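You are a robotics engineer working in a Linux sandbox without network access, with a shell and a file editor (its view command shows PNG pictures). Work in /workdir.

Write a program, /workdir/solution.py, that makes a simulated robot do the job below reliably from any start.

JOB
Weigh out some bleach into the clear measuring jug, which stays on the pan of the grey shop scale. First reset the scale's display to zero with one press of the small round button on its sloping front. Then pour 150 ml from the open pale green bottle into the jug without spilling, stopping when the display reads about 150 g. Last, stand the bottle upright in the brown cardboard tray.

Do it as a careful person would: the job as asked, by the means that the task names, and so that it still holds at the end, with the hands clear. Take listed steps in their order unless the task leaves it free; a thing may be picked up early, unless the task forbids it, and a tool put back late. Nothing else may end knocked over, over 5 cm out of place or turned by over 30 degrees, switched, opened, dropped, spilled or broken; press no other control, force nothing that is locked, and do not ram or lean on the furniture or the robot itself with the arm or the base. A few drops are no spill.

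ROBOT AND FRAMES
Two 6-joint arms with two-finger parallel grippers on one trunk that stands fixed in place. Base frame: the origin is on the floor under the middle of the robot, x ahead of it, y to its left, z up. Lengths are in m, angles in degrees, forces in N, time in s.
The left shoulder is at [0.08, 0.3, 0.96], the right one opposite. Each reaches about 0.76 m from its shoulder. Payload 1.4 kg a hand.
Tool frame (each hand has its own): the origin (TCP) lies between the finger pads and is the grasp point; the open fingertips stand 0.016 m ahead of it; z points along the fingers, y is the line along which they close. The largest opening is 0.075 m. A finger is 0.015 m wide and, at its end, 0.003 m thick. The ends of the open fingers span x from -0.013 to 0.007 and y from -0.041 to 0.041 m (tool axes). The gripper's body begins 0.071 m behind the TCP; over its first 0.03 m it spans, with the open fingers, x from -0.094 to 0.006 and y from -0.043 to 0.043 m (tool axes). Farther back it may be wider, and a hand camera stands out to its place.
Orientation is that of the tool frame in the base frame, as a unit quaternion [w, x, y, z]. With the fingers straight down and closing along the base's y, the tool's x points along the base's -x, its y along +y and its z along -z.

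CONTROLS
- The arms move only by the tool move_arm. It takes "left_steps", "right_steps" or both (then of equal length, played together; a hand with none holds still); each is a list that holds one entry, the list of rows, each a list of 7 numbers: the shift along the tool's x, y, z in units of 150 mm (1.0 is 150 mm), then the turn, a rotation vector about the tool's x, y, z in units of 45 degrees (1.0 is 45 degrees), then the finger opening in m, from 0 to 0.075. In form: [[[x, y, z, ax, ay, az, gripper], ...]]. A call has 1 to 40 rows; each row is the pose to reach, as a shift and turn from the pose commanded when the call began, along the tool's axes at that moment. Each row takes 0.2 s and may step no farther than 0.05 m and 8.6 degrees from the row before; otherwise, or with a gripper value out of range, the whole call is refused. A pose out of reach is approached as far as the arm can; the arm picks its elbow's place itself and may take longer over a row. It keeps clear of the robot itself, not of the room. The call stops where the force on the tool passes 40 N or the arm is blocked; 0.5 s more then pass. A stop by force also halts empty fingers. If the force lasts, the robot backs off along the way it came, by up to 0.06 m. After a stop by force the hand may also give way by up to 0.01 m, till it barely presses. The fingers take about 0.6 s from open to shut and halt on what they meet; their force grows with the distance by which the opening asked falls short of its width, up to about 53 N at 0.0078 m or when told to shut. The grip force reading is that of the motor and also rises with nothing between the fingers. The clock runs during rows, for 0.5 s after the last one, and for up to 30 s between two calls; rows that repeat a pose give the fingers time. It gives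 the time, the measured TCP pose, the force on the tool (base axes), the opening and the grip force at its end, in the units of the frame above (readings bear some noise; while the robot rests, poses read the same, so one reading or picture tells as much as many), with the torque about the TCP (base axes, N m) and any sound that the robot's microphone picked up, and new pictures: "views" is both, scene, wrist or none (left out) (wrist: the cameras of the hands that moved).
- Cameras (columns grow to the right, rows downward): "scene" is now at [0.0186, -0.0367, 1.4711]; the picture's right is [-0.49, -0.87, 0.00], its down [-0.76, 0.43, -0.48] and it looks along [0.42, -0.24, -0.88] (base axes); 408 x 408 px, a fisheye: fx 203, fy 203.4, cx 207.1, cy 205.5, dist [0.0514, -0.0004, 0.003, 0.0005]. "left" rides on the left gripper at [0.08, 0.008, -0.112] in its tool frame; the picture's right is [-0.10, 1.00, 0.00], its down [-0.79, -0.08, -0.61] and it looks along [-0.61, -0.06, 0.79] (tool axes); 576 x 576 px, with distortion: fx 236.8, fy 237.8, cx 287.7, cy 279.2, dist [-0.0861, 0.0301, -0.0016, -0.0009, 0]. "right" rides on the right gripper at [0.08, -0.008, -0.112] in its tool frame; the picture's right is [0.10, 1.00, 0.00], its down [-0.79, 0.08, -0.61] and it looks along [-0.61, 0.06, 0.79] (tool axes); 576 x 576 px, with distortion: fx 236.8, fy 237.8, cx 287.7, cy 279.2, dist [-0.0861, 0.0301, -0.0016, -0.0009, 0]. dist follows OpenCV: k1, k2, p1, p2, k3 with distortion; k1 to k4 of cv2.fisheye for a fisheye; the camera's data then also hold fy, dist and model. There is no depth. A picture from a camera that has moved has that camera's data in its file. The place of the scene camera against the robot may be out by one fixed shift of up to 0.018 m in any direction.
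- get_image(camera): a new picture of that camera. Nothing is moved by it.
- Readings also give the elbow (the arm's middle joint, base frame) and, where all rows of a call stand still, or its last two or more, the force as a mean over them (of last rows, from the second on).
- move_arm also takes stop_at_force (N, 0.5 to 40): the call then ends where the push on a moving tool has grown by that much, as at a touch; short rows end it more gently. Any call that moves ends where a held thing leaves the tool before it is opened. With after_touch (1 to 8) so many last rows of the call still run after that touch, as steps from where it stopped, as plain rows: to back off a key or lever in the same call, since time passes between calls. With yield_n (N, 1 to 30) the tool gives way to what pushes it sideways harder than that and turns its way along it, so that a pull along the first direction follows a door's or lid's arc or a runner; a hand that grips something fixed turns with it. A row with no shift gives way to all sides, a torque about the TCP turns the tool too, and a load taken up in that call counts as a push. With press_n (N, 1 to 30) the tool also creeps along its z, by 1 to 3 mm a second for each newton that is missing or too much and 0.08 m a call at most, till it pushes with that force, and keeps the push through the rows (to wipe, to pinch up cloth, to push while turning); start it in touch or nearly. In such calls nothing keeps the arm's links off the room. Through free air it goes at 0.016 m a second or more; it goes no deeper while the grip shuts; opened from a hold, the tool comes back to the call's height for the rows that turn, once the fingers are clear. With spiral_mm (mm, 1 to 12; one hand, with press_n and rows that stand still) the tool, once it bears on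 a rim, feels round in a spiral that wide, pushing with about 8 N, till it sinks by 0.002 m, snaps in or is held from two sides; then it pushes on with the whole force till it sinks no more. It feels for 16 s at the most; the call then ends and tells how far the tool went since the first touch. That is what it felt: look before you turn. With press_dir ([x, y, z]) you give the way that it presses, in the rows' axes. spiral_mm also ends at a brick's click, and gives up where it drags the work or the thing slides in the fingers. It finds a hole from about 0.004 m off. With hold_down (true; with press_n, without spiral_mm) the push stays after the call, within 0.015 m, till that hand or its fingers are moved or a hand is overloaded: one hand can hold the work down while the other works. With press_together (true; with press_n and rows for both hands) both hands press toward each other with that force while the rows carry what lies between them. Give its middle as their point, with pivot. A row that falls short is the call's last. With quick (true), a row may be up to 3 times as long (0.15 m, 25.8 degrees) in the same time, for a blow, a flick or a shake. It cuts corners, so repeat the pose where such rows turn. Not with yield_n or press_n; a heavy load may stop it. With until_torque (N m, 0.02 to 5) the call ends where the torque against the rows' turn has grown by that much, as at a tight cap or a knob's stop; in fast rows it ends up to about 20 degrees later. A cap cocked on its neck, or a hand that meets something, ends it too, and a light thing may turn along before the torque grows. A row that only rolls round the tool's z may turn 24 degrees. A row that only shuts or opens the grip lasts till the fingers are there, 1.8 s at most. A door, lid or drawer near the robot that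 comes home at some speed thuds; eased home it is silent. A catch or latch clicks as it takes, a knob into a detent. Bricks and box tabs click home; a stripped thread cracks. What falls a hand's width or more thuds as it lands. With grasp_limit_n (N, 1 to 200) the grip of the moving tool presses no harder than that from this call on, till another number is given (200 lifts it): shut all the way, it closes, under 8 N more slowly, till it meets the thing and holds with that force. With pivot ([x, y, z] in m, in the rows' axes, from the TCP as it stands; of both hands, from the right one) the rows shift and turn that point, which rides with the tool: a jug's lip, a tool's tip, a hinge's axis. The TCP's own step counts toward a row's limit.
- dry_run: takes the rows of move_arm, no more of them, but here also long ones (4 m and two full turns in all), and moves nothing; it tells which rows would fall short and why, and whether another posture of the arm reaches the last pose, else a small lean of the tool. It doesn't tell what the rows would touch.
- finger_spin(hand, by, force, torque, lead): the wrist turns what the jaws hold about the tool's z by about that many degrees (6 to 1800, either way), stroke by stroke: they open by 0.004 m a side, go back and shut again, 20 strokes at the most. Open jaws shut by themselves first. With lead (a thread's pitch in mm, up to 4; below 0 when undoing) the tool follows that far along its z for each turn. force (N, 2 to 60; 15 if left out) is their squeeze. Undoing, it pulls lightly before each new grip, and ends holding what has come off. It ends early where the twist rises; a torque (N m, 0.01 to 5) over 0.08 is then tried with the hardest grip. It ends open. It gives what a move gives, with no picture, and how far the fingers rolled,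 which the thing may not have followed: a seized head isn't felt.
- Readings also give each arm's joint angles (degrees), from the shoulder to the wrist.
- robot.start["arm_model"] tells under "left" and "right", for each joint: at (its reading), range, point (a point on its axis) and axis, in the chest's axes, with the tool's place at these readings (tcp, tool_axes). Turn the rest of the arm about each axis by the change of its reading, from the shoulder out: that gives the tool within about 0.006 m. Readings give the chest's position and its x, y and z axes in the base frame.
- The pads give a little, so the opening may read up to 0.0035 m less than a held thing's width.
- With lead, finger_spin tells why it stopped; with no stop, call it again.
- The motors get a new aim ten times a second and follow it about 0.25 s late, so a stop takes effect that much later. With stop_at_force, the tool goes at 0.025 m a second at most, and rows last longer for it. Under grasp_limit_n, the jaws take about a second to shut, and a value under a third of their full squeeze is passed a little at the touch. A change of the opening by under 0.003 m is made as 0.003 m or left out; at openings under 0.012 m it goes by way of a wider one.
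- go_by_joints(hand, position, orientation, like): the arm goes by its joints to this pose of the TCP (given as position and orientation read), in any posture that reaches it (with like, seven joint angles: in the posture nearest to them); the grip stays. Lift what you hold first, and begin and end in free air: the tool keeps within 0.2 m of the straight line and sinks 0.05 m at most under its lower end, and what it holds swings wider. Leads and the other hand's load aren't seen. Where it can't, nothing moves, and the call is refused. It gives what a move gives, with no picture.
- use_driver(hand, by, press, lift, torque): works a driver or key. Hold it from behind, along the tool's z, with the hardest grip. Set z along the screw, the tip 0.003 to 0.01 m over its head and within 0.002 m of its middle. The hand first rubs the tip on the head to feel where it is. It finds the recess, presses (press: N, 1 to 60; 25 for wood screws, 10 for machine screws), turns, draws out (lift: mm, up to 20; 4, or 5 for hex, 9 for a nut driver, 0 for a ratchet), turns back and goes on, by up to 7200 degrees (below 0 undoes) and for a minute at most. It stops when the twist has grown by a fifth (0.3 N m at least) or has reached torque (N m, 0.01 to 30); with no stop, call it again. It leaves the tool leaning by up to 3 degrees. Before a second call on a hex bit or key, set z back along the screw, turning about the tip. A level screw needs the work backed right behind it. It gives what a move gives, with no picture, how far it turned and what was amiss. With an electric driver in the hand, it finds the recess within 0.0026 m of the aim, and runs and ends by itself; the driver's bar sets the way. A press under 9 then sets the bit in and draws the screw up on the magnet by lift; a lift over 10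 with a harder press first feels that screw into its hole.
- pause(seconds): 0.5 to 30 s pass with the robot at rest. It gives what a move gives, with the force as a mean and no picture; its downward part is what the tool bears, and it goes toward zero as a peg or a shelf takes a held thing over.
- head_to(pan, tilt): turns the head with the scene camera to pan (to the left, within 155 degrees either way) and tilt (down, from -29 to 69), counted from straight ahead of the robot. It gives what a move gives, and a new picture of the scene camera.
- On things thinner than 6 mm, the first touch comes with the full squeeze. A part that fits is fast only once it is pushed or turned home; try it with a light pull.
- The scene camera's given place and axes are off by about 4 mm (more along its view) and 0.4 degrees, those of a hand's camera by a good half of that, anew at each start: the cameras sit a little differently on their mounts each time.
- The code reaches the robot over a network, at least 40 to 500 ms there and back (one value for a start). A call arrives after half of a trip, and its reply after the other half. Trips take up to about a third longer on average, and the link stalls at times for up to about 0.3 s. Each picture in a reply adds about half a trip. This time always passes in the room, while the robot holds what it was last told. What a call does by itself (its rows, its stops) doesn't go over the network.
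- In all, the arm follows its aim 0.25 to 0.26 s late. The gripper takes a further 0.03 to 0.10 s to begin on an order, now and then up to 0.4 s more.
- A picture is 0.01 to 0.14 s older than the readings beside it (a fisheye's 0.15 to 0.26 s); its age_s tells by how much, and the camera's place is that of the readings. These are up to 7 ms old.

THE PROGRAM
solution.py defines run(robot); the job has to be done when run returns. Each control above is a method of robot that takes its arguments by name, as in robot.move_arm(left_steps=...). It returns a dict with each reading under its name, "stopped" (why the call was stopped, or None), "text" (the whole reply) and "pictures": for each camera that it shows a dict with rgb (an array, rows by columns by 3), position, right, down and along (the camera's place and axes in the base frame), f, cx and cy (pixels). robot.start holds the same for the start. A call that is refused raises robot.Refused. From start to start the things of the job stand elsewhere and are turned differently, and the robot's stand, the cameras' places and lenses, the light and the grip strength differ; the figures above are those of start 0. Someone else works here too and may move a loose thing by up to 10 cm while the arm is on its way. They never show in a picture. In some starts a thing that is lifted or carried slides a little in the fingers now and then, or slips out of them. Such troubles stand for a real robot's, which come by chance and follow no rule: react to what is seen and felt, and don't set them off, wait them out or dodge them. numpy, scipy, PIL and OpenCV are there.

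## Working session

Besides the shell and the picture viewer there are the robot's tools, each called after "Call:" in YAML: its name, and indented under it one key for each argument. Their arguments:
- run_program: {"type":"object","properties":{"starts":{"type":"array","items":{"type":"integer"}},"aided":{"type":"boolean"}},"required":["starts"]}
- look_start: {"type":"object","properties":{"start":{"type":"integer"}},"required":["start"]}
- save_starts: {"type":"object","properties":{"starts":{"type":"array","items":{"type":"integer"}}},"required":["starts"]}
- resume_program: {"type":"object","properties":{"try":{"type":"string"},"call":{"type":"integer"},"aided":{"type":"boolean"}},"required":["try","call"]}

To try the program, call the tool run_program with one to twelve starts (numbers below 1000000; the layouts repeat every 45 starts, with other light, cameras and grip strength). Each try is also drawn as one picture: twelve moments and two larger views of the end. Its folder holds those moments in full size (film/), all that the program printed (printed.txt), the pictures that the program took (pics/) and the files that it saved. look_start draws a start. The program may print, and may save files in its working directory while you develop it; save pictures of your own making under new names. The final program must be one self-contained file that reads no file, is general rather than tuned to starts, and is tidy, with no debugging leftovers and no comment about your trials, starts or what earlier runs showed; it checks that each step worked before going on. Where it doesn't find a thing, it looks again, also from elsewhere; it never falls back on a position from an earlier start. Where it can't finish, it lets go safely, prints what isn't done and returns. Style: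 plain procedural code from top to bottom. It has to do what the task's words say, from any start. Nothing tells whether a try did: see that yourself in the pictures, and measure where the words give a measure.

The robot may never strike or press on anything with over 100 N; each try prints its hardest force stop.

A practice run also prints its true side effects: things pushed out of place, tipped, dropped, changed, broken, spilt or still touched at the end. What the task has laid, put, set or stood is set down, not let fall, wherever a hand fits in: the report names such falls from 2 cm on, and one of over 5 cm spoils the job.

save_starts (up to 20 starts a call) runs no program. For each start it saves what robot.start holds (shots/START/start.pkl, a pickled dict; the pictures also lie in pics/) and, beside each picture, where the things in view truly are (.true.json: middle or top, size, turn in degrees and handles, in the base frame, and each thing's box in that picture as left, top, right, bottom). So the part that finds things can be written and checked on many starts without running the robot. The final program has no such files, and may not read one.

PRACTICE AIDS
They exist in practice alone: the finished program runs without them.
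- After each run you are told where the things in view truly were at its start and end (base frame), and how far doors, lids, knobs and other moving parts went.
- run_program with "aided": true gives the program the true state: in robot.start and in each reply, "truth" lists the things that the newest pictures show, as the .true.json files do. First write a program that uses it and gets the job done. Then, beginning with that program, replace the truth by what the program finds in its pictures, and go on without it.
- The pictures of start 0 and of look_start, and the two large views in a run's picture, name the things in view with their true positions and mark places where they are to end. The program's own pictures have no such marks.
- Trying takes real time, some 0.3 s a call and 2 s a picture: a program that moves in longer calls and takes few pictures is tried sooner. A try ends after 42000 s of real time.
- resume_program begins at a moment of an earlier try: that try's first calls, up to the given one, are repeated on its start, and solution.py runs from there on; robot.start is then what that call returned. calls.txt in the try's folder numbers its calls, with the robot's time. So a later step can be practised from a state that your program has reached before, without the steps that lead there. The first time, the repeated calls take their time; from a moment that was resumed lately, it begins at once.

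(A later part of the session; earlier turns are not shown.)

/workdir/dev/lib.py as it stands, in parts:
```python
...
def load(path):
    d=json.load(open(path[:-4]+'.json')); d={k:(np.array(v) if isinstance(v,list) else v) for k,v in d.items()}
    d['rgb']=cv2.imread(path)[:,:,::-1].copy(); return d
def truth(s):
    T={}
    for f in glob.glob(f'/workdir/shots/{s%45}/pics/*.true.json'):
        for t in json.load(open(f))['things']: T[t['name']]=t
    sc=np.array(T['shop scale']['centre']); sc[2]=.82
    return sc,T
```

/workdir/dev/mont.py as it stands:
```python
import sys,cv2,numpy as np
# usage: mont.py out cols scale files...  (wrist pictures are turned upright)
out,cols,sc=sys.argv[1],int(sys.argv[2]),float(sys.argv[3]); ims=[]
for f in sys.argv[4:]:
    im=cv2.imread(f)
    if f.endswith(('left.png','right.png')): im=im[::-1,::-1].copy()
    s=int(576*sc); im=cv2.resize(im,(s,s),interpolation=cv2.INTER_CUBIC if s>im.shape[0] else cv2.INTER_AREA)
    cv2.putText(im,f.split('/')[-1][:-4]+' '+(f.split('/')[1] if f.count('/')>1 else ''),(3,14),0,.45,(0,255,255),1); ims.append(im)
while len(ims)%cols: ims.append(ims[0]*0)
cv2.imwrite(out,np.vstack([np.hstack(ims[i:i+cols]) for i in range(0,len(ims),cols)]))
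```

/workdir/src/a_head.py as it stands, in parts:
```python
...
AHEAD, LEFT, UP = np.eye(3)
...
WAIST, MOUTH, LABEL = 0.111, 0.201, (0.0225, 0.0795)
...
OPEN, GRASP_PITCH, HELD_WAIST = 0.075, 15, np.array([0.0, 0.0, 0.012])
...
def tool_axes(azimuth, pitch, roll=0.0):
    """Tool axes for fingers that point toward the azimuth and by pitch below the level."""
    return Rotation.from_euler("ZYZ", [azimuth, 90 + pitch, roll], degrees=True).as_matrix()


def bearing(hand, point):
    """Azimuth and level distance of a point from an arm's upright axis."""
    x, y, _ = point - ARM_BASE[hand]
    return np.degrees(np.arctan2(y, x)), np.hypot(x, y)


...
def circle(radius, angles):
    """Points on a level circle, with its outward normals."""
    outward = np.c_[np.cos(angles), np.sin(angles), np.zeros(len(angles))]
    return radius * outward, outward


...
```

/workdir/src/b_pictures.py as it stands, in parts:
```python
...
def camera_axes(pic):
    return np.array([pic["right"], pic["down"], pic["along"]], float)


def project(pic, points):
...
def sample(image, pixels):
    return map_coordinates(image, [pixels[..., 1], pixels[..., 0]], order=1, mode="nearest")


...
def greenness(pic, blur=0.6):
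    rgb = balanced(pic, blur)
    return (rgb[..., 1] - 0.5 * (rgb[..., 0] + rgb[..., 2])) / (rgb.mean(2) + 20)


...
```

View /workdir/tmp/a.png

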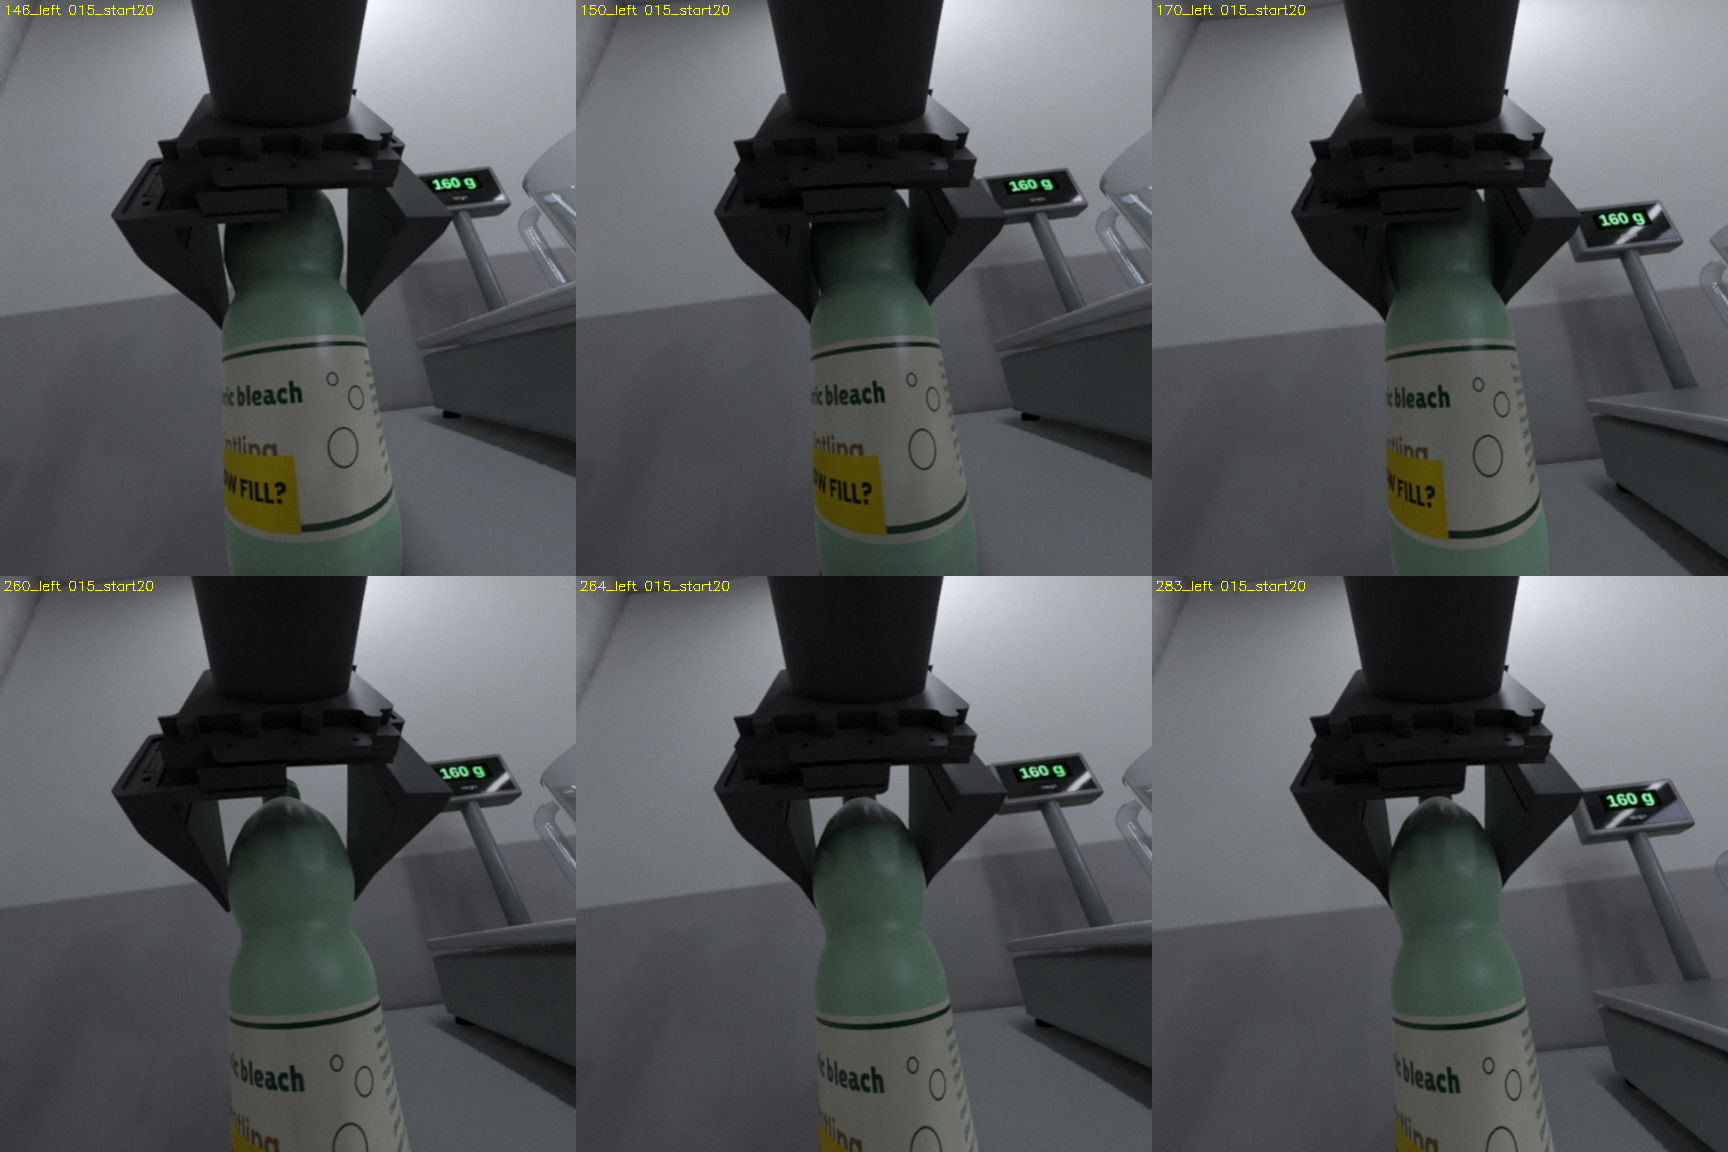

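```bash
cd /workdir && grep -v "^bottle" runs/015_start14/log.txt | awk '/dh 0.028 shut/{f=1} f{print} /dh -0.008 open/{exit}' | cut -c1-175 | head -40; for s in 14 20; do echo; grep " l t " runs/015_start$s/log.txt | awk '{w=$NF; if (w!=p && (w-p>0.00025|| p-w>0.00025) && w<0.07) printf "%s:%s  ", $4, w; p=w}'; done; ls runs/015_start14/pics/*left.png | xargs -n1 basename | tr '\n' ' '
```

```text
INHAND depth -0.006 dh 0.028 shut [27.4  1.2 15.4] 18.6 0.46 w 0.0613 F 49.2
   TRUTH yellow-stickered bleach bottle [0.582, 0.203, 0.969] tilt 4 yaw -95.0 {'foot_top_z': [0.867, 1.072]}
233 l t 357.9 p [0.586 0.201 1.023] q [0.579, 0.064, 0.81, -0.071] lag [ -8.   2. -48.] [ 1.5  7.4 -0.1] al [ 2.  1. 39. -1. -5.  0.] F [ 1. -0. -6.] w 0.0613  
   TRUTH yellow-stickered bleach bottle [0.589, 0.201, 0.979] tilt 2 yaw -95.0 {'foot_top_z': [0.877, 1.08]}
234 l t 359.0 p [0.59  0.199 1.033] q [0.592, 0.063, 0.8, -0.074] lag [-10.   3. -47.] [1.4 8.1 0. ] al [ 8. -2. 47. -1. -7.  0.] F [-2.  0. -6.] w 0.0613  
INHAND depth -0.006 dh 0.028 lift [28.5 -1.5 12.4] 26.4 0.38 w 0.0613 F 49.2
   TRUTH yellow-stickered bleach bottle [0.596, 0.163, 1.049] tilt 51 yaw -68.0 {'foot_top_z': [0.951, 1.146]}
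238 l t 365.8 p [0.598 0.198 1.089] q [0.5, -0.305, 0.74, -0.33] lag [ -2.   2. -51.] [3.  7.4 0.2] al [ 8. -2. 47. -1. -7.  0.] F [ 2. -0. -6.] w 0.0613  
INHAND depth -0.006 dh 0.028 roll [27.2  1.1 14.9] 19.3 0.46 w 0.0613 F 49.9
   TRUTH yellow-stickered bleach bottle [0.597, 0.274, 1.063] tilt 2 yaw -91.0 {'foot_top_z': [0.961, 1.164]}
243 l t 387.6 p [0.599 0.276 1.123] q [0.596, 0.051, 0.797, -0.083] lag [ -1.  -1. -47.] [-0.3  7.7  0.4] al [ 8. -2. 47. -1. -7.  0.] F [-1. -1. -6.] w 0.0606  
   TRUTH yellow-stickered bleach bottle [0.591, 0.199, 0.981] tilt 0 yaw -91.0 {'foot_top_z': [0.881, 1.082]}
244 l t 389.3 p [0.592 0.197 1.046] q [0.602, 0.065, 0.792, -0.078] lag [ -8.   1. -34.] [ 1.1  6.6 -0.4] al [ 8. -2. 47. -1. -7.  0.] F [ 1. -1. -1.] w 0.0604  
   TRUTH yellow-stickered bleach bottle [0.597, 0.275, 1.048] tilt 2 yaw -90.0 {'foot_top_z': [0.946, 1.15]}
245 l t 391.5 p [0.599 0.277 1.119] q [0.596, 0.052, 0.797, -0.084] lag [ -1.   1. -51.] [-0.3  7.7  0.2] al [ 8. -2. 47. -1. -7.  0.] F [ 0. -1. -6.] w 0.0582  
   TRUTH yellow-stickered bleach bottle [0.591, 0.201, 0.977] tilt 1 yaw -91.0 {'foot_top_z': [0.876, 1.078]}
246 l t 393.2 p [0.59  0.199 1.048] q [0.603, 0.064, 0.791, -0.077] lag [-10.   2. -32.] [ 1.1  6.4 -0.3] al [ 8. -2. 47. -1. -7.  0.] F [ 3.  1. -1.] w 0.0582  
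INHAND depth -0.006 dh 0.028 back [8.3 2.  9. ] 23.4 0.22 w 0.0582 F 48.8
   TRUTH yellow-stickered bleach bottle [0.591, 0.201, 0.938] tilt 1 yaw -91.0 {'foot_top_z': [0.837, 1.039]}
250 l t 397.9 p [0.591 0.199 1.009] q [0.603, 0.065, 0.791, -0.078] lag [ -9.   2. -31.] [ 1.1  6.4 -0.4] al [ 8. -2. 47. -1. -7.  0.] F [0. 1. 1.] w 0.0582  
   TRUTH yellow-stickered bleach bottle [0.592, 0.202, 0.924] tilt 0 yaw -90.0 {'foot_top_z': [0.823, 1.024]}
251 l t 399.2 p [0.592 0.199 0.994] q [0.601, 0.062, 0.794, -0.073] lag [-10.   3. -32.] [ 1.   6.2 -0.1] al [ 9. -2. 33. -1. -7.  0.] F [-2.  1. -2.] w 0.0582  
   TRUTH yellow-stickered bleach bottle [0.595, 0.201, 0.921] tilt 1 yaw -90.0 {'foot_top_z': [0.82, 1.022]}
252 l t 400.3 p [0.594 0.198 0.992] q [0.606, 0.062, 0.789, -0.074] lag [ -8.   3. -26.] [ 0.8  5.4 -0.1] al [ 9. -2. 45. -1. -7.  0.] F [-3.  2. -0.] w 0.0582  
253 l t 401.4 p [0.594 0.199 0.991] q [0.607, 0.063, 0.789, -0.074] lag [ -6.   2. -18.] [ 0.6  4.  -0.1] al [ 7. -2. 37. -1. -5.  0.] F [-2. -1.  0.] w 0.0582  
254 l t 402.5 p [0.594 0.199 0.991] q [0.607, 0.062, 0.789, -0.074] lag [ -4.   2. -11.] [0.3 2.5 0. ] al [ 5. -1. 29. -1. -4.  0.] F [-1. -0.  1.] w 0.0582  
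255 l t 403.6 p [0.593 0.198 0.99 ] q [0.606, 0.063, 0.789, -0.074] lag [-2.  1. -3.] [0.1 1.1 0. ] al [ 3. -1. 21. -0. -2.  0.] F [-2.  1.  1.] w 0.0582  
256 l t 404.7 p [0.593 0.199 0.99 ] q [0.606, 0.063, 0.789, -0.074] lag [0. 1. 4.] [-0.1 -0.4  0.1] al [ 1. -0. 13. -0. -1.  0.] F [-2.  1.  0.] w 0.0581  
257 l t 405.8 p [0.595 0.199 0.99 ] q [0.609, 0.062, 0.787, -0.075] lag [ 2.  1. 12.] [-0.4 -1.5  0.2] al [ 0.  0.  5. -0. -0.  0.] F [ 0. -1.  2.] w 0.0581  
258 l t 406.9 p [0.596 0.198 0.989] q [0.616, 0.062, 0.782, -0.075] lag [ 4. -0. 19.] [-0.5 -2.5  0.2] al [ 0.  0. -3. -0. -0.  0.] F [-2.  1.  3.] w 0.0581  
STALL left [ 0.004 -0.     0.016]
259 l t 408.3 p [0.597 0.198 0.99 ] q [0.606, 0.062, 0.789, -0.074] lag [1. 0. 5.] [-0.3 -1.1  0.2] al [0. 0. 0. 0. 0. 0.] F [-4.  2. -1.] w 0.0581  
260 l t 410.6 p [0.597 0.198 0.99 ] q [0.606, 0.062, 0.789, -0.074] lag [1. 1. 5.] [-0.3 -1.1  0.2] al [0. 0. 0. 0. 0. 0.] F [ 0. -0. -0.] w 0.075  
261 l t 412.3 p [0.571 0.203 0.984] q [0.52, 0.071, 0.848, -0.067] lag [ -0.   0. -10.] [0.2 0.9 0. ] al [0. 0. 0. 0. 0. 0.] F [ 2. -0. -2.] w 0.075  
262 l t 414.0 p [0.532 0.211 1.013] q [0.529, 0.07, 0.843, -0.068] lag [ 4. -1. -1.] [-0.1 -0.3  0.1] al [0. 0. 0. 0. 0. 0.] F [ 4. -2.  0.] w 0.075  
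263 l t 415.5 p [0.481 0.22  1.071] q [0.522, 0.071, 0.847, -0.067] lag [ 3. -2. -8.] [0.2 0.6 0. ] al [0. 0. 0. 0. 0. 0.] F [ 3. -1. -2.] w 0.075  
264 l t 417.2 p [0.449 0.222 0.987] q [0.537, 0.078, 0.838, -0.055] lag [ 1. -2. -1.] [-0.3  0.7  0.1] al [0. 0. 0. 0. 0. 0.] F [4. 0. 1.] w 0.075  
266 l t 420.0 p [0.504 0.218 0.94 ] q [0.597, 0.064, 0.796, -0.071] lag [-1. -1.  0.] [0.4 0.3 0.2] al [0. 0. 0. 0. 0. 0.] F [-2. -0.  1.] w 0.075  
268 l t 421.9 p [0.542 0.213 0.939] q [0.603, 0.063, 0.792, -0.072] lag [-1. -1.  2.] [-0.  -0.8  0.3] al [0. 0. 0. 0. 0. 0.] F [-5.  0.  1.] w 0.075  
270 l t 423.6 p [0.568 0.209 0.939] q [0.601, 0.063, 0.794, -0.072] lag [-0.  0.  3.] [ 0.  -0.5  0.3] al [0. 0. 0. 0. 0. 0.] F [-5. -0.  0.] w 0.075  

23.0:0.0608  107.3:0.0603  189.6:0.0594  196.1:0.0591  229.3:0.0586  269.1:0.0618  351.3:0.0613  387.6:0.0606  391.5:0.0582  431.2:0.0595  512.1:0.0614  
22.7:0.0581  98.5:0.0571  112.1:0.0567  133.2:0.056  136.4:0.0554  176.3:0.0563  215.9:0.0556  252.2:0.0572  328.3:0.0565  406.0:0.057  483.8:0.057  498.4:0.0566  000_left.png 005_left.png 009_left.png 011_left.png 013_left.png 016_left.png 017_left.png 022_left.png 028_left.png 035_left.png 044_left.png 068_left.png 071_left.png 073_left.png 075_left.png 079_left.png 084_left.png 089_left.png 096_left.png 103_left.png 111_left.png 134_left.png 136_left.png 139_left.png 142_left.png 144_left.png 147_left.png 151_left.png 157_left.png 164_left.png 171_left.png 192_left.png 194_left.png 197_left.png 199_left.png 202_left.png 203_left.png 207_left.png 213_left.png 219_left.png 226_left.png 248_left.png 251_left.png 254_left.png 256_left.png 258_left.png 260_left.png 265_left.png 270_left.png 276_left.png 283_left.png 302_left.png 304_left.png 306_left.png 310_left.png 312_left.png 313_left.png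 317_left.png 322_left.png 328_left.png 335_left.png 356_left.png 358_left.png 360_left.png 363_left.png 365_left.png 366_left.png 371_left.png 376_left.png 382_left.png 389_left.png 
```

```bash
cd /workdir && grep -h STALL runs/015_start14/log.txt; echo; grep -h STALL runs/015_start20/log.txt; echo; grep -h "STALL" runs/014_start*/log.txt | tr '\n' ' '; echo; for d in runs/014_start*; do echo $d $(grep " [lr] t " $d/log.txt | sed 's/\[(.*//' | awk '{w=$NF; h=$2; if (w<0.07 && w>0.02 && (w-p[h]>0.00025|| p[h]-w>0.00025)) printf "%s%s:%s  ", h, $4, w; p[h]=w}'); done
```

```text
STALL left [ 0.005  0.    -0.   ]
STALL left [ 0.004 -0.001 -0.001]
STALL left [0.003 0.001 0.002]
STALL left [ 0.005 -0.    -0.001]
STALL left [ 0.004 -0.     0.016]
STALL left [ 0.004 -0.001 -0.   ]
STALL left [ 0.003 -0.001  0.003]

STALL left [0.003 0.001 0.002]
STALL left [0.004 0.001 0.003]
STALL left [0.003 0.001 0.001]
STALL left [ 0.005  0.002 -0.001]
STALL left [ 0.005  0.001 -0.001]
STALL left [0.003 0.001 0.003]
STALL left [0.003 0.001 0.001]

STALL left [ 0.006 -0.002 -0.014] STALL right [ 0.001 -0.002 -0.001] STALL left [ 0.004 -0.     0.017] STALL right [ 0.003 -0.002  0.006] STALL left [ 0.005 -0.001 -0.001] STALL right [ 0.001 -0.002  0.002] STALL left [ 0.005  0.001 -0.001] STALL right [ 0.002 -0.003 -0.002] STALL left [ 0.005 -0.002 -0.001] STALL right [ 0.    -0.001  0.003] STALL left [ 0.004 -0.001 -0.001] STALL right [ 0.002 -0.001  0.002] STALL left [ 0.008 -0.002 -0.004] STALL right [-0.    -0.001  0.002] STALL left [ 0.003 -0.    -0.002] STALL right [ 0.001 -0.002 -0.001] STALL right [ 0.001 -0.     0.001] STALL left [0.005 0.004 0.032] STALL right [ 0.    -0.001 -0.004] 
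runs/014_start0 l56.5:0.0612 l59.5:0.0609 r106.7:0.0612
runs/014_start14 l54.5:0.0611 l57.6:0.0615 r99.7:0.0598 r204.8:0.0578 r209.6:0.0538
runs/014_start18 l51.3:0.0591 l58.4:0.0588 l63.4:0.0585 r96.5:0.0597 r100.0:0.0606 r125.0:0.06 r150.6:0.0597 r151.6:0.06 r177.2:0.0597 r208.5:0.0591
runs/014_start20 l51.2:0.0585 r95.1:0.0584 r123.2:0.0575 r203.1:0.0562
runs/014_start21 l54.3:0.0604 r99.3:0.0596 r170.6:0.0592
runs/014_start25 l54.5:0.0612 r100.4:0.0597 r195.9:0.0593
runs/014_start3 l53.1:0.0596 r100.0:0.061 r178.0:0.0607
runs/014_start5 l58.4:0.0609 r109.6:0.0618
runs/014_start7 r57.4:0.0598 r86.0:0.0602 r96.9:0.0598 r143.5:0.0595
runs/014_start8 l54.1:0.0611 l57.8:0.0599 r95.6:0.0614 r111.7:0.0611 r180.6:0.0607
```

```bash
cd /workdir && grep -v "^bottle" runs/014_start8/log.txt | awk '/GRIP left/{f=1} f{print} /STALL/{exit}' | cut -c1-165 | head -24; python3 dev/mont.py tmp/a.png 3 0.8 runs/014_start8/pics/044_left.png runs/014_start8/pics/050_left.png runs/014_start14/pics/046_left.png runs/014_start14/pics/051_left.png runs/015_start14/pics/265_left.png runs/015_start14/pics/283_left.png
```

```text
GRIP left 0.0611
   TRUTH yellow-stickered bleach bottle [0.628, 0.304, 0.921] tilt 0 yaw 147.0 {'foot_top_z': [0.82, 1.021]}
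38 l t 57.8 p [0.635 0.306 0.969] q [0.571, 0.001, 0.821, 0.001] lag [ -8.  -1. -30.] [-0.2  4.7  0.1] al [ 0.  0. 40. -0. -5. -0.] F [ 0. -0.  0.] w 0.0599  
   TRUTH yellow-stickered bleach bottle [0.633, 0.304, 0.921] tilt 0 yaw 147.0 {'foot_top_z': [0.82, 1.021]}
39 l t 58.9 p [0.64  0.306 0.969] q [0.571, 0.002, 0.821, 0.002] lag [-11.  -1. -21.] [-0.3  4.5  0.2] al [ 7.  1. 31.  0. -5. -0.] F [-6.  1. -0.] w 0.0599  
   TRUTH yellow-stickered bleach bottle [0.638, 0.304, 0.921] tilt 0 yaw 147.0 {'foot_top_z': [0.82, 1.021]}
40 l t 60.0 p [0.645 0.306 0.968] q [0.579, 0.002, 0.815, 0.002] lag [ -9.  -1. -14.] [-0.4  3.1  0.3] al [11.  1. 22.  0. -5. -0.] F [-5. -0. -1.] w 0.0599  
   TRUTH yellow-stickered bleach bottle [0.633, 0.304, 0.921] tilt 0 yaw 147.0 {'foot_top_z': [0.82, 1.021]}
42 l t 61.3 p [0.64  0.306 0.969] q [0.577, 0.002, 0.817, 0.002] lag [ -4.  -1. -24.] [-0.4  3.4  0.3] al [11.  1. 22.  0. -5. -0.] F [ 7. -1.  0.] w 0.0599  
   TRUTH yellow-stickered bleach bottle [0.545, 0.227, 0.921] tilt 2 yaw 138.0 {'foot_top_z': [0.819, 1.023]}
43 l t 63.6 p [0.553 0.226 0.969] q [0.57, 0.075, 0.817, -0.041] lag [ -5.   4. -24.] [0.3 4.1 0.4] al [11.  1. 22.  0. -5. -0.] F [-1.  1.  0.] w 0.0599  
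44 l t 64.7 p [0.553 0.226 0.969] q [0.573, 0.075, 0.815, -0.041] lag [ -5.   3. -16.] [0.3 3.6 0.4] al [11.  1. 49.  0. -5. -0.] F [2. 0. 1.] w 0.0599  
45 l t 65.8 p [0.552 0.226 0.968] q [0.575, 0.073, 0.814, -0.04] lag [-3.  4. -8.] [0.3 2.1 0.6] al [ 7.  1. 41.  0. -3. -0.] F [2. 1. 1.] w 0.0599  
46 l t 66.8 p [0.552 0.226 0.968] q [0.577, 0.074, 0.813, -0.042] lag [ 1.  4. -1.] [0.2 0.3 0.3] al [ 4.  0. 33.  0. -2. -0.] F [ 2. -1.  2.] w 0.0599  
47 l t 67.9 p [0.552 0.226 0.968] q [0.577, 0.07, 0.813, -0.04] lag [4. 4. 7.] [ 0.3 -1.2  0.7] al [ 0.  0. 25.  0. -0. -0.] F [1. 1. 2.] w 0.0599  
48 l t 69.0 p [0.552 0.225 0.968] q [0.582, 0.069, 0.809, -0.04] lag [ 5.  4. 15.] [ 0.2 -2.1  0.8] al [ 0.  0. 17.  0. -0. -0.] F [1. 1. 4.] w 0.0599  
STALL left [0.005 0.004 0.032]
```

View /workdir/tmp/a.png

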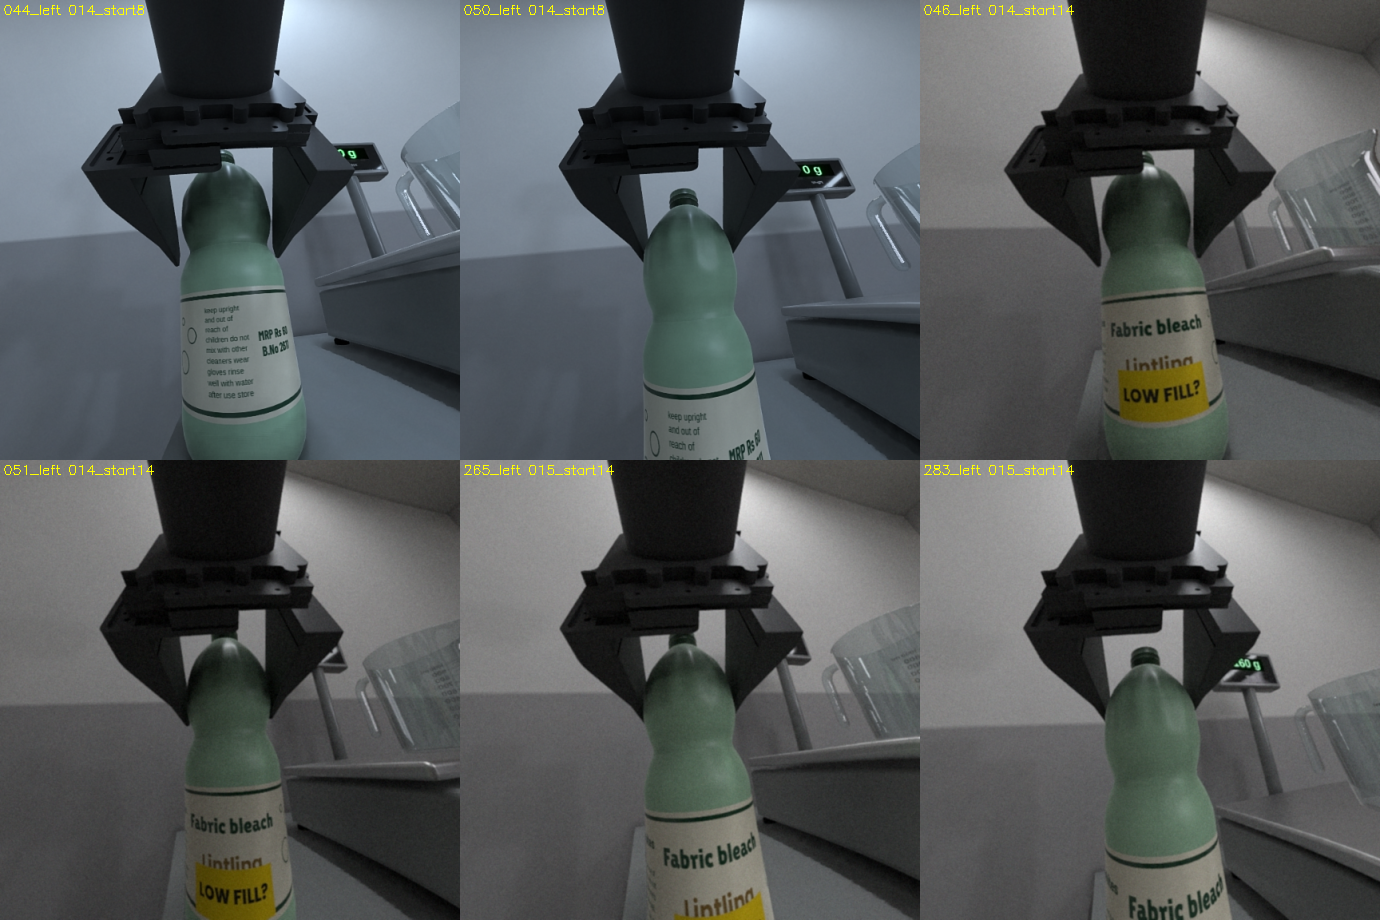

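```bash
cd /workdir
cat dev/lib.py; cat > tmp/t25.py <<'EOF'
exec(open('dev/lib.py').read())
def toolpose(pic,hand):
    s=1 if hand=='left' else -1
    C=np.array([[-0.10*s,1,0],[-0.79,-0.08*s,-0.61],[-0.61,-0.06*s,0.79]])
    U,_,V=np.linalg.svd(C); C=U@V
    R=camera_axes(pic).T@C
    return pic['position']-R@[.08,.008*s,-.112],R
def slide(pic,p,R):
    held=R@tool_axes(0,GRASP_PITCH).T
    slides=np.arange(-0.02,0.071,0.001)
    front=circle(0.035,np.radians(np.arange(150,211,5)))[0]
    pts=front+(LABEL[1]-WAIST-slides)[:,None,None]*UP
    g=np.clip(greenness(pic),0,0.14)
    at=lambda dz: np.median(sample(g,project(pic,p+(pts+dz*UP)@held.T)),axis=1)
    above=np.mean([at(d) for d in (.002,.005,.008,.012,.016)],0); below=np.mean([at(-d) for d in (.001,.002,.006,.008)],0)
    sc=above-below
    return slides[np.argmax(sc)],sc.max(),np.max(sc[np.abs(slides-slides[np.argmax(sc)])>.012])
for d in sorted(glob.glob("runs/01[45]_start*")):
    fs=sorted(glob.glob(f'{d}/pics/*_left.png')+glob.glob(f'{d}/pics/*_right.png')); out=[]
    for f in fs:
        hand='left' if 'left' in f else 'right'
        pic=load(f); g=(greenness(pic)>.1).mean()
        if g<.05 or '000_' in f: continue
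        p,R=toolpose(pic,hand)
        s,a,b=slide(pic,p,R)
        out.append(f"{f.split('/')[-1][:5]}:{s*1000:.0f}({a*100:.0f}/{b*100:.0f})")
    print(d[5:],' '.join(out))
EOF
python3 tmp/t25.py
```

```text
import glob,sys,json,numpy as np,cv2
np.set_printoptions(precision=4,suppress=True,linewidth=200)
note=print
exec(''.join(open(f).read() for f in sorted(glob.glob('/workdir/src/[a-d]_*.py'))))
def load(path):
    d=json.load(open(path[:-4]+'.json')); d={k:(np.array(v) if isinstance(v,list) else v) for k,v in d.items()}
    d['rgb']=cv2.imread(path)[:,:,::-1].copy(); return d
def truth(s):
    T={}
    for f in glob.glob(f'/workdir/shots/{s%45}/pics/*.true.json'):
        for t in json.load(open(f))['things']: T[t['name']]=t
    sc=np.array(T['shop scale']['centre']); sc[2]=.82
    return sc,T
014_start0 046_l:8(10/10) 049_l:2(11/5) 054_l:2(10/4) 094_r:7(12/11) 097_r:6(11/4) 102_r:6(11/4) 245_r:5(11/4)
014_start14 043_l:65(11/10) 046_l:5(11/5) 051_l:22(10/4) 084_r:8(11/10) 087_r:0(11/6) 092_r:13(11/2) 200_r:2(11/3)
014_start18 044_l:62(11/10) 046_l:3(11/5) 051_l:3(10/6) 090_r:2(11/5) 095_r:22(11/3) 251_r:12(11/6)
014_start20 044_l:63(10/10) 046_l:5(11/4) 051_l:5(10/5) 087_r:12(11/9) 090_r:4(11/6) 096_r:4(11/5) 208_r:1(11/4)
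014_start21 044_l:7(10/10) 047_l:6(10/3) 052_l:6(10/4) 087_r:10(12/11) 090_r:8(12/3) 095_r:9(11/3) 203_r:8(11/3)
014_start25 045_l:7(10/9) 047_l:2(10/5) 052_l:2(10/3) 087_r:12(11/8) 091_r:1(11/4) 096_r:1(11/5) 210_r:6(11/5)
014_start3 043_l:63(11/10) 045_l:4(11/4) 050_l:4(11/4) 088_r:11(11/10) 091_r:2(11/4) 096_r:2(11/4) 214_r:2(11/3)
014_start5 044_l:11(11/10) 047_l:11(10/3) 052_l:6(11/5) 089_r:10(13/10) 092_r:9(11/3) 097_r:9(12/4) 212_r:8(11/3)
014_start7 043_r:8(11/10) 046_r:1(11/4) 051_r:2(11/4) 161_r:1(11/5)
014_start8 041_l:11(11/9) 044_l:9(11/2) 050_l:45(10/7) 077_r:11(11/9) 080_r:4(11/5) 085_r:9(11/2) 198_r:-2(10/5)
015_start14 011_l:56(11/10) 013_l:62(11/10) 016_l:2(11/4) 017_l:2(11/4) 022_l:3(10/4) 028_l:3(11/4) 035_l:3(11/4) 044_l:3(10/4) 073_l:58(11/10) 075_l:64(11/10) 079_l:2(10/3) 084_l:0(11/5) 089_l:0(11/4) 096_l:0(10/4) 103_l:0(10/4) 111_l:0(10/4) 139_l:56(11/10) 142_l:65(11/10) 144_l:2(11/5) 147_l:-1(11/5) 151_l:-1(11/5) 157_l:3(10/4) 164_l:3(11/3) 171_l:3(10/3) 197_l:67(11/10) 199_l:22(10/3) 202_l:16(11/4) 203_l:21(11/3) 207_l:16(10/4) 213_l:17(10/4) 219_l:17(10/4) 226_l:17(10/4) 254_l:29(9/5) 256_l:32(10/4) 258_l:36(11/4) 260_l:32(10/3) 265_l:32(11/3) 270_l:32(10/3) 276_l:32(11/3) 283_l:49(10/3) 310_l:57(10/10) 312_l:-4(11/4) 313_l:-4(11/4) 317_l:-4(11/3) 322_l:-4(11/3) 328_l:-4(11/3) 335_l:-4(10/3) 363_l:-7(10/10) 365_l:-16(11/11) 366_l:67(11/11) 371_l:-15(11/11) 376_l:66(13/11) 382_l:67(14/11) 389_l:68(13/11)
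015_start20 014_l:12(10/10) 017_l:5(10/5) 020_l:1(11/5) 025_l:1(10/6) 031_l:1(10/6) 038_l:2(11/5) 046_l:4(11/5) 078_l:11(10/10) 082_l:1(11/4) 083_l:1(11/4) 088_l:1(10/4) 094_l:1(11/5) 101_l:3(11/5) 109_l:2(10/6) 141_l:10(10/9) 143_l:1(11/5) 146_l:-5(11/6) 150_l:-4(11/3) 156_l:-4(11/3) 163_l:-4(11/4) 170_l:-3(11/4) 198_l:18(9/9) 200_l:21(10/2) 203_l:15(10/4) 204_l:15(10/4) 208_l:15(11/6) 214_l:15(11/5) 220_l:15(11/6) 227_l:15(10/5) 254_l:27(9/4) 256_l:32(10/3) 259_l:31(10/6) 260_l:31(10/6) 264_l:32(11/4) 270_l:32(11/4) 276_l:32(11/4) 283_l:32(11/4) 313_l:0(10/9) 316_l:-9(11/5) 317_l:-9(11/6) 321_l:-9(11/5) 326_l:-9(10/5) 332_l:-9(11/5) 340_l:-6(10/4) 367_l:-9(10/10) 369_l:-18(11/4) 374_l:-20(11/9) 378_l:-20(11/9) 385_l:67(13/11) 390_l:69(13/11) 398_l:69(13/11)
```

```bash
cd /workdir && for d in runs/014_start*; do echo $d; grep "POUR\|WEIGHED" $d/log.txt | awk '$1=="WEIGHED"{printf "=> %s | ", $2} $1=="POUR" && $7>0 {if(!t0)t0=$3; printf "%.1f/%.1f/%d ", $3-t0, $5, $7}'; echo; done
```

```text
runs/014_start0
0.0/87.2/20 1.0/87.9/35 2.0/88.5/45 3.1/89.0/60 4.1/89.5/70 5.2/90.1/85 6.2/90.7/95 7.3/91.2/110 8.5/91.5/130 9.6/91.5/140 => 140 | 18.6/89.0/145 19.6/89.2/145 20.6/89.3/145 21.7/89.4/145 22.8/89.5/145 23.8/89.6/145 24.9/89.7/145 25.9/89.9/145 27.0/90.0/145 28.0/90.1/145 29.1/90.2/145 30.1/90.3/150 => 150 | 
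runs/014_start14
0.0/85.4/15 1.2/86.2/35 2.5/86.8/50 3.8/87.4/65 5.0/88.2/80 6.2/88.8/95 7.4/89.3/110 8.6/89.7/125 9.8/89.8/135 11.1/89.8/145 => 150 | 
runs/014_start18
0.0/92.6/30 1.1/93.2/45 2.1/93.7/60 3.1/94.2/75 4.2/94.7/90 5.2/95.2/105 6.3/95.6/120 7.3/95.7/130 8.4/95.8/140 => 140 | 17.3/93.3/145 18.4/93.3/145 19.4/93.4/145 20.4/93.5/145 21.4/93.6/145 22.5/93.7/145 23.5/93.9/145 24.6/94.0/145 25.6/94.1/145 26.7/94.2/145 27.7/94.3/145 28.8/94.5/145 29.8/94.6/145 30.9/94.7/145 31.9/94.8/150 => 150 | 
runs/014_start20
0.0/89.0/20 1.0/89.6/40 2.0/90.2/50 3.0/90.6/65 4.0/91.1/80 5.1/91.7/90 6.1/92.2/100 7.1/92.6/115 8.1/92.9/125 9.1/93.0/140 10.1/93.0/150 => 155 | 
runs/014_start21
0.0/85.4/10 1.3/86.1/25 2.5/86.9/40 3.6/87.5/50 4.7/88.1/65 5.9/88.8/80 7.0/89.4/90 8.1/89.9/110 9.4/90.3/125 10.5/90.3/135 11.7/90.3/145 => 150 | 
runs/014_start25
0.0/89.0/20 1.1/89.7/40 2.2/90.3/60 3.4/90.8/70 4.5/91.4/85 5.6/92.0/100 6.7/92.5/110 7.8/92.8/125 8.9/92.9/135 10.0/92.9/145 => 150 | 
runs/014_start3
0.0/85.4/20 1.1/86.1/35 2.1/86.7/45 3.2/87.2/60 4.2/87.8/70 5.3/88.4/85 6.3/89.0/100 7.3/89.4/115 8.5/89.6/125 9.5/89.7/135 10.6/89.8/145 => 145 | 19.5/87.3/150 => 150 | 
runs/014_start5
0.0/89.0/30 1.3/89.7/50 2.6/90.3/65 4.0/91.0/85 5.4/91.7/105 6.7/92.0/120 8.1/92.2/130 9.3/92.3/140 10.6/92.3/145 => 150 | 
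runs/014_start7
0.0/85.4/30 1.3/86.3/45 2.5/87.0/60 4.0/87.6/80 5.3/88.4/100 6.8/88.8/115 8.1/89.1/130 9.4/89.2/135 10.7/89.2/145 12.0/89.2/150 => 150 | 
runs/014_start8
0.0/83.6/10 1.2/84.3/30 2.4/85.0/45 3.5/85.6/55 4.7/86.2/70 5.9/86.8/85 7.3/87.5/100 8.5/88.0/115 9.7/88.3/125 10.9/88.4/135 12.1/88.5/140 13.3/88.5/150 => 155 | 
```

```bash
cd /workdir && cat > tmp/t26.py <<'EOF'
exec(open('dev/lib.py').read())
for s in range(45):
    sc,T=truth(s)
    b=[v for k,v in T.items() if 'bottle' in k]; t=[v for k,v in T.items() if k=='bleach tray']
    print(s, sc[:2], 'bottle',b and b[0]['centre'][:2], b and np.round(bearing('left',np.array(b[0]['centre'])),3), 'rel', b and (np.array(b[0]['centre'])-sc)[:2].round(3), 'tray', t and (t[0]['centre'][:2], t[0]['yaw'], round(bearing('right',np.array(t[0]['centre']))[1],3)))
EOF
python3 tmp/t26.py; head -5 runs/015_start14/calls.txt | cut -c1-200; python3 - <<'EOF'
import pickle
d=pickle.load(open('/workdir/shots/0/start.pkl','rb')); print(d.keys())
EOF
```

```text
0 [ 0.69 -0.1 ] bottle [0.729, 0.174] [-10.666   0.681] rel [0.039 0.274] tray ([0.683, -0.47], -179.0, np.float64(0.646))
1 [ 0.64 -0.05] bottle [0.524, 0.272] [-3.453  0.465] rel [-0.116  0.322] tray ([0.656, -0.409], -10.0, np.float64(0.606))
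2 [ 0.64 -0.05] bottle [0.679, 0.227] [-6.726  0.623] rel [0.039 0.277] tray ([0.673, -0.37], -159.0, np.float64(0.617))
3 [ 0.64 -0.05] bottle [0.582, 0.165] [-14.5     0.539] rel [-0.058  0.215] tray ([0.649, -0.454], -169.0, np.float64(0.609))
4 [ 0.64 -0.05] bottle [0.524, 0.243] [-7.003  0.467] rel [-0.116  0.293] tray ([0.697, -0.492], -69.0, np.float64(0.665))
5 [0.69 0.  ] bottle [0.717, 0.233] [-5.823  0.66 ] rel [0.027 0.233] tray ([0.703, -0.468], -113.0, np.float64(0.665))
6 [ 0.64 -0.05] bottle [0.527, 0.181] [-14.296   0.482] rel [-0.113  0.231] tray ([0.644, -0.411], 67.0, np.float64(0.594))
7 [ 0.64 -0.05] bottle [0.511, 0.193] [-13.347   0.464] rel [-0.129  0.243] tray ([0.694, -0.468], 159.0, np.float64(0.656))
8 [0.69 0.  ] bottle [0.641, 0.303] [0.296 0.581] rel [-0.049  0.303] tray ([0.786, -0.405], -71.0, np.float64(0.734))
9 [0.64 0.  ] bottle [0.595, 0.246] [-5.764  0.538] rel [-0.045  0.246] tray ([0.673, -0.447], 104.0, np.float64(0.63))
10 [ 0.69 -0.1 ] bottle [0.662, 0.141] [-14.795   0.623] rel [-0.028  0.241] tray ([0.645, -0.528], 81.0, np.float64(0.628))
11 [0.64 0.  ] bottle [0.646, 0.305] [0.489 0.586] rel [0.006 0.305] tray ([0.677, -0.43], -99.0, np.float64(0.631))
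12 [ 0.64 -0.05] bottle [0.52, 0.179] [-14.737   0.476] rel [-0.12   0.229] tray ([0.619, -0.494], 59.0, np.float64(0.592))
13 [ 0.64 -0.05] bottle [0.604, 0.254] [-4.833  0.546] rel [-0.036  0.304] tray ([0.695, -0.507], 144.0, np.float64(0.668))
14 [ 0.64 -0.1 ] bottle [0.578, 0.193] [-11.671   0.529] rel [-0.062  0.293] tray ([0.601, -0.525], 88.0, np.float64(0.586))
15 [ 0.64 -0.05] bottle [0.54, 0.265] [-4.17   0.481] rel [-0.1    0.315] tray ([0.656, -0.429], -63.0, np.float64(0.61))
16 [0.69 0.  ] bottle [0.703, 0.245] [-4.889  0.645] rel [0.013 0.245] tray ([0.701, -0.459], -74.0, np.float64(0.66))
17 [ 0.69 -0.1 ] bottle [0.586, 0.21] [-9.709  0.534] rel [-0.104  0.31 ] tray ([0.74, -0.454], 131.0, np.float64(0.697))
18 [0.64 0.  ] bottle [0.502, 0.318] [2.332 0.442] rel [-0.138  0.318] tray ([0.701, -0.391], -77.0, np.float64(0.647))
19 [ 0.64 -0.05] bottle [0.713, 0.208] [-8.02   0.659] rel [0.073 0.258] tray ([0.615, -0.483], 112.0, np.float64(0.584))
20 [0.64 0.05] bottle [0.545, 0.363] [7.401 0.489] rel [-0.095  0.313] tray ([0.647, -0.369], 141.0, np.float64(0.591))
21 [ 0.64 -0.1 ] bottle [0.53, 0.133] [-19.561   0.499] rel [-0.11   0.233] tray ([0.696, -0.547], 90.0, np.float64(0.682))
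22 [0.64 0.  ] bottle [0.649, 0.25] [-4.852  0.591] rel [0.009 0.25 ] tray ([0.65, -0.4], 169.0, np.float64(0.598))
23 [ 0.64 -0.05] bottle [0.588, 0.183] [-12.494   0.541] rel [-0.052  0.233] tray ([0.669, -0.409], 4.0, np.float64(0.619))
24 [ 0.64 -0.05] bottle [0.588, 0.244] [-6.054  0.531] rel [-0.052  0.294] tray ([0.699, -0.466], 44.0, np.float64(0.66))
25 [ 0.64 -0.05] bottle [0.582, 0.235] [-7.098  0.526] rel [-0.058  0.285] tray ([0.586, -0.448], -84.0, np.float64(0.546))
26 [ 0.64 -0.05] bottle [0.672, 0.192] [-10.008   0.621] rel [0.032 0.242] tray ([0.631, -0.5], -53.0, np.float64(0.605))
27 [0.64 0.  ] bottle [0.62, 0.268] [-3.27   0.561] rel [-0.02   0.268] tray ([0.641, -0.383], 87.0, np.float64(0.587))
28 [ 0.64 -0.05] bottle [0.509, 0.205] [-11.947   0.459] rel [-0.131  0.255] tray ([0.727, -0.402], -110.0, np.float64(0.675))
29 [ 0.64 -0.1 ] bottle [0.714, 0.173] [-10.989   0.666] rel [0.074 0.273] tray ([0.64, -0.519], -53.0, np.float64(0.62))
30 [ 0.64 -0.05] bottle [0.547, 0.223] [-8.985  0.493] rel [-0.093  0.273] tray ([0.679, -0.42], -139.0, np.float64(0.631))
31 [ 0.64 -0.05] bottle [0.516, 0.241] [-7.372  0.46 ] rel [-0.124  0.291] tray ([0.656, -0.438], 59.0, np.float64(0.612))
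32 [ 0.69 -0.1 ] bottle [0.773, 0.168] [-10.489   0.725] rel [0.083 0.268] tray ([0.682, -0.496], -141.0, np.float64(0.652))
33 [0.69 0.  ] bottle [0.773, 0.226] [-5.925  0.717] rel [0.083 0.226] tray ([0.785, -0.354], 6.0, np.float64(0.727))
34 [0.64 0.05] bottle [0.539, 0.333] [3.941 0.48 ] rel [-0.101  0.283] tray ([0.704, -0.373], 27.0, np.float64(0.648))
35 [ 0.64 -0.05] bottle [0.574, 0.177] [-13.458   0.529] rel [-0.066  0.227] tray ([0.633, -0.476], -158.0, np.float64(0.599))
36 [ 0.64 -0.05] bottle [0.579, 0.234] [-7.247  0.523] rel [-0.061  0.284] tray ([0.712, -0.417], -37.0, np.float64(0.662))
37 [ 0.64 -0.05] bottle [0.609, 0.199] [-10.424   0.558] rel [-0.031  0.249] tray ([0.666, -0.445], 177.0, np.float64(0.623))
38 [ 0.64 -0.1 ] bottle [0.552, 0.193] [-12.27    0.504] rel [-0.088  0.293] tray ([0.664, -0.527], -49.0, np.float64(0.645))
39 [0.64 0.  ] bottle [0.517, 0.283] [-2.13   0.457] rel [-0.123  0.283] tray ([0.665, -0.432], 112.0, np.float64(0.619))
40 [ 0.64 -0.05] bottle [0.54, 0.203] [-11.425   0.49 ] rel [-0.1    0.253] tray ([0.693, -0.463], -21.0, np.float64(0.654))
41 [ 0.64 -0.05] bottle [0.622, 0.235] [-6.597  0.566] rel [-0.018  0.285] tray ([0.716, -0.406], -70.0, np.float64(0.665))
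42 [ 0.64 -0.05] bottle [0.63, 0.208] [-9.169  0.577] rel [-0.01   0.258] tray ([0.628, -0.428], 55.0, np.float64(0.582))
43 [0.64 0.  ] bottle [0.6, 0.303] [0.318 0.54 ] rel [-0.04   0.303] tray ([0.697, -0.343], 101.0, np.float64(0.638))
44 [ 0.69 -0.05] bottle [0.648, 0.259] [-3.989  0.589] rel [-0.042  0.309] tray ([0.663, -0.462], -64.0, np.float64(0.624))
1 3.5 s move_arm
2 4.8 s head_to
3 6.2 s head_to
4 9.7 s move_arm
5 9.8 s get_image
dict_keys(['stopped', 'text', 'time', 'left_position', 'left_orientation', 'left_wrist_force', 'left_moment', 'left_width', 'left_grasp_force', 'left_joint angles', 'left_elbow', 'right_position', 'right_orientation', 'right_wrist_force', 'right_moment', 'right_width', 'right_grasp_force', 'right_joint angles', 'right_elbow', 'chest position', 'chest axes', 'head pan, tilt', 'pictures', 'arm_model'])
```

```bash
cd /workdir && cat > tmp/sim.py <<'EOF'
import numpy as np,glob,re
from scipy.optimize import least_squares
def flow(head,c,p): return (max(head,0)/30)**p*c
logs=[]
for f in sorted(glob.glob('/workdir/runs/014_start*/log.txt')):
    rows=[]
    for l in open(f):
        if l.startswith('WEIGHED'): break
        if l.startswith('POUR'): w=l.split(); rows.append((float(w[2]),float(w[4]),float(w[6])))
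    logs.append(np.array(rows))
def replay(L,r0,G,c,p):
    t=np.arange(L[0,0],L[-1,0]+.01,.05); roll=L[np.minimum(np.searchsorted(L[:,0]-.5,t,side='right')-1,len(L)-1),1]
    V=0;out=[]
    for r in roll: V+=.05*flow(G*(r-r0)-V,c,p); out.append(V)
    return np.interp(L[:,0],t,out)
def res(x): return np.concatenate([replay(L[-16:],x[3+i],*x[:3])-L[-16:,2] for i,L in enumerate(logs)])
x=least_squares(res,[22,10,1.5]+[L[L[:,2]>0][0,1]-3 for L in logs]).x
print(x.round(2),res(x).std())
G0,c0,p0=x[:3]
def trial(rng,a,b,T,lo,lead):
    G=G0*rng.uniform(.85,1.15); c=c0*rng.uniform(.75,1.3); r0=rng.uniform(80,90); per=rng.uniform(.9,2.2)
    V=0; roll=70; cur=roll; t=0; ts=[];ws=[]; step=0; hist=[0]*8
    def run(dt,r):
        nonlocal V,t
        for _ in range(int(dt/.05)): V+=.05*flow(G*(r-r0)-V,c,p0); hist.append(V); t+=.05
    while True:
        run((per-.5)*rng.uniform(.8,1.3),roll); roll+=step; run(.5,roll)
        g=5*round(hist[-3]/5); ts.append(t); ws.append(g); step=0
        if len(ts)<2: continue
        period=ts[-1]-ts[-2]; n=max(3,round(4/period))
        rate,now=np.polyfit(np.array(ts[-n:])-t,ws[-n:],1)
        if g>=150 or now+rate*(lead+period/2)>=150: break
        w=np.clip((150-now)/(T+2*period),lo/max(period,1),12)
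        step=1.8 if g==0 else np.clip((a*w-b*rate)*period/22,-1,1.2)
    run(per-.5,roll); run(.2,roll-1)
    return V,len(ts)
for par in [(1.3,.3,3,2,.3),(2,1,3,2,.3),(2,1,4,2,.3),(2,1,5,2,.3),(2,1.3,3,2,.3),(1.6,.6,5,2,.3),(2,1,4,2.5,.1),(2,1,4,2,0)]:
    rng=np.random.default_rng(0); R=np.array([trial(rng,*par) for _ in range(300)])
    print(par,np.percentile(R[:,0],[1,10,50,90,99]).round(1),R[:,1].mean().round(1))
EOF
python3 tmp/sim.py; grep -l "right_position" runs/00*/printed.txt | head -3; grep -h "dict_keys\|keys" runs/00*/printed.txt | head -5 | cut -c1-400
```

```text
[22.16 11.2   0.73 84.62 82.86 88.84 85.92 83.52 85.89 82.82 85.4  82.23
 81.52] 2.406773265466969
(1.3, 0.3, 3, 2, 0.3) [142.1 144.3 148.2 151.9 155.5] 20.5
(2, 1, 3, 2, 0.3) [137.9 146.7 149.7 151.7 153. ] 25.1
(2, 1, 4, 2, 0.3) [143.6 148.  149.9 151.7 153. ] 26.9
(2, 1, 5, 2, 0.3) [143.  147.8 149.7 151.3 152.6] 28.4
(2, 1.3, 3, 2, 0.3) [143.8 146.6 149.8 151.9 153. ] 28.2
(1.6, 0.6, 5, 2, 0.3) [145.4 148.7 149.9 150.9 152.3] 27.8
(2, 1, 4, 2.5, 0.1) [144.2 148.7 150.4 152.3 154.3] 26.6
(2, 1, 4, 2, 0) [147.5 148.4 150.1 151.9 153.7] 27.4
runs/005_start2/printed.txt
runs/006_start2/printed.txt/workdir/tmp/sim.py:3: RuntimeWarning: overflow encountered in scalar power
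  def flow(head,c,p): return (max(head,0)/30)**p*c
```

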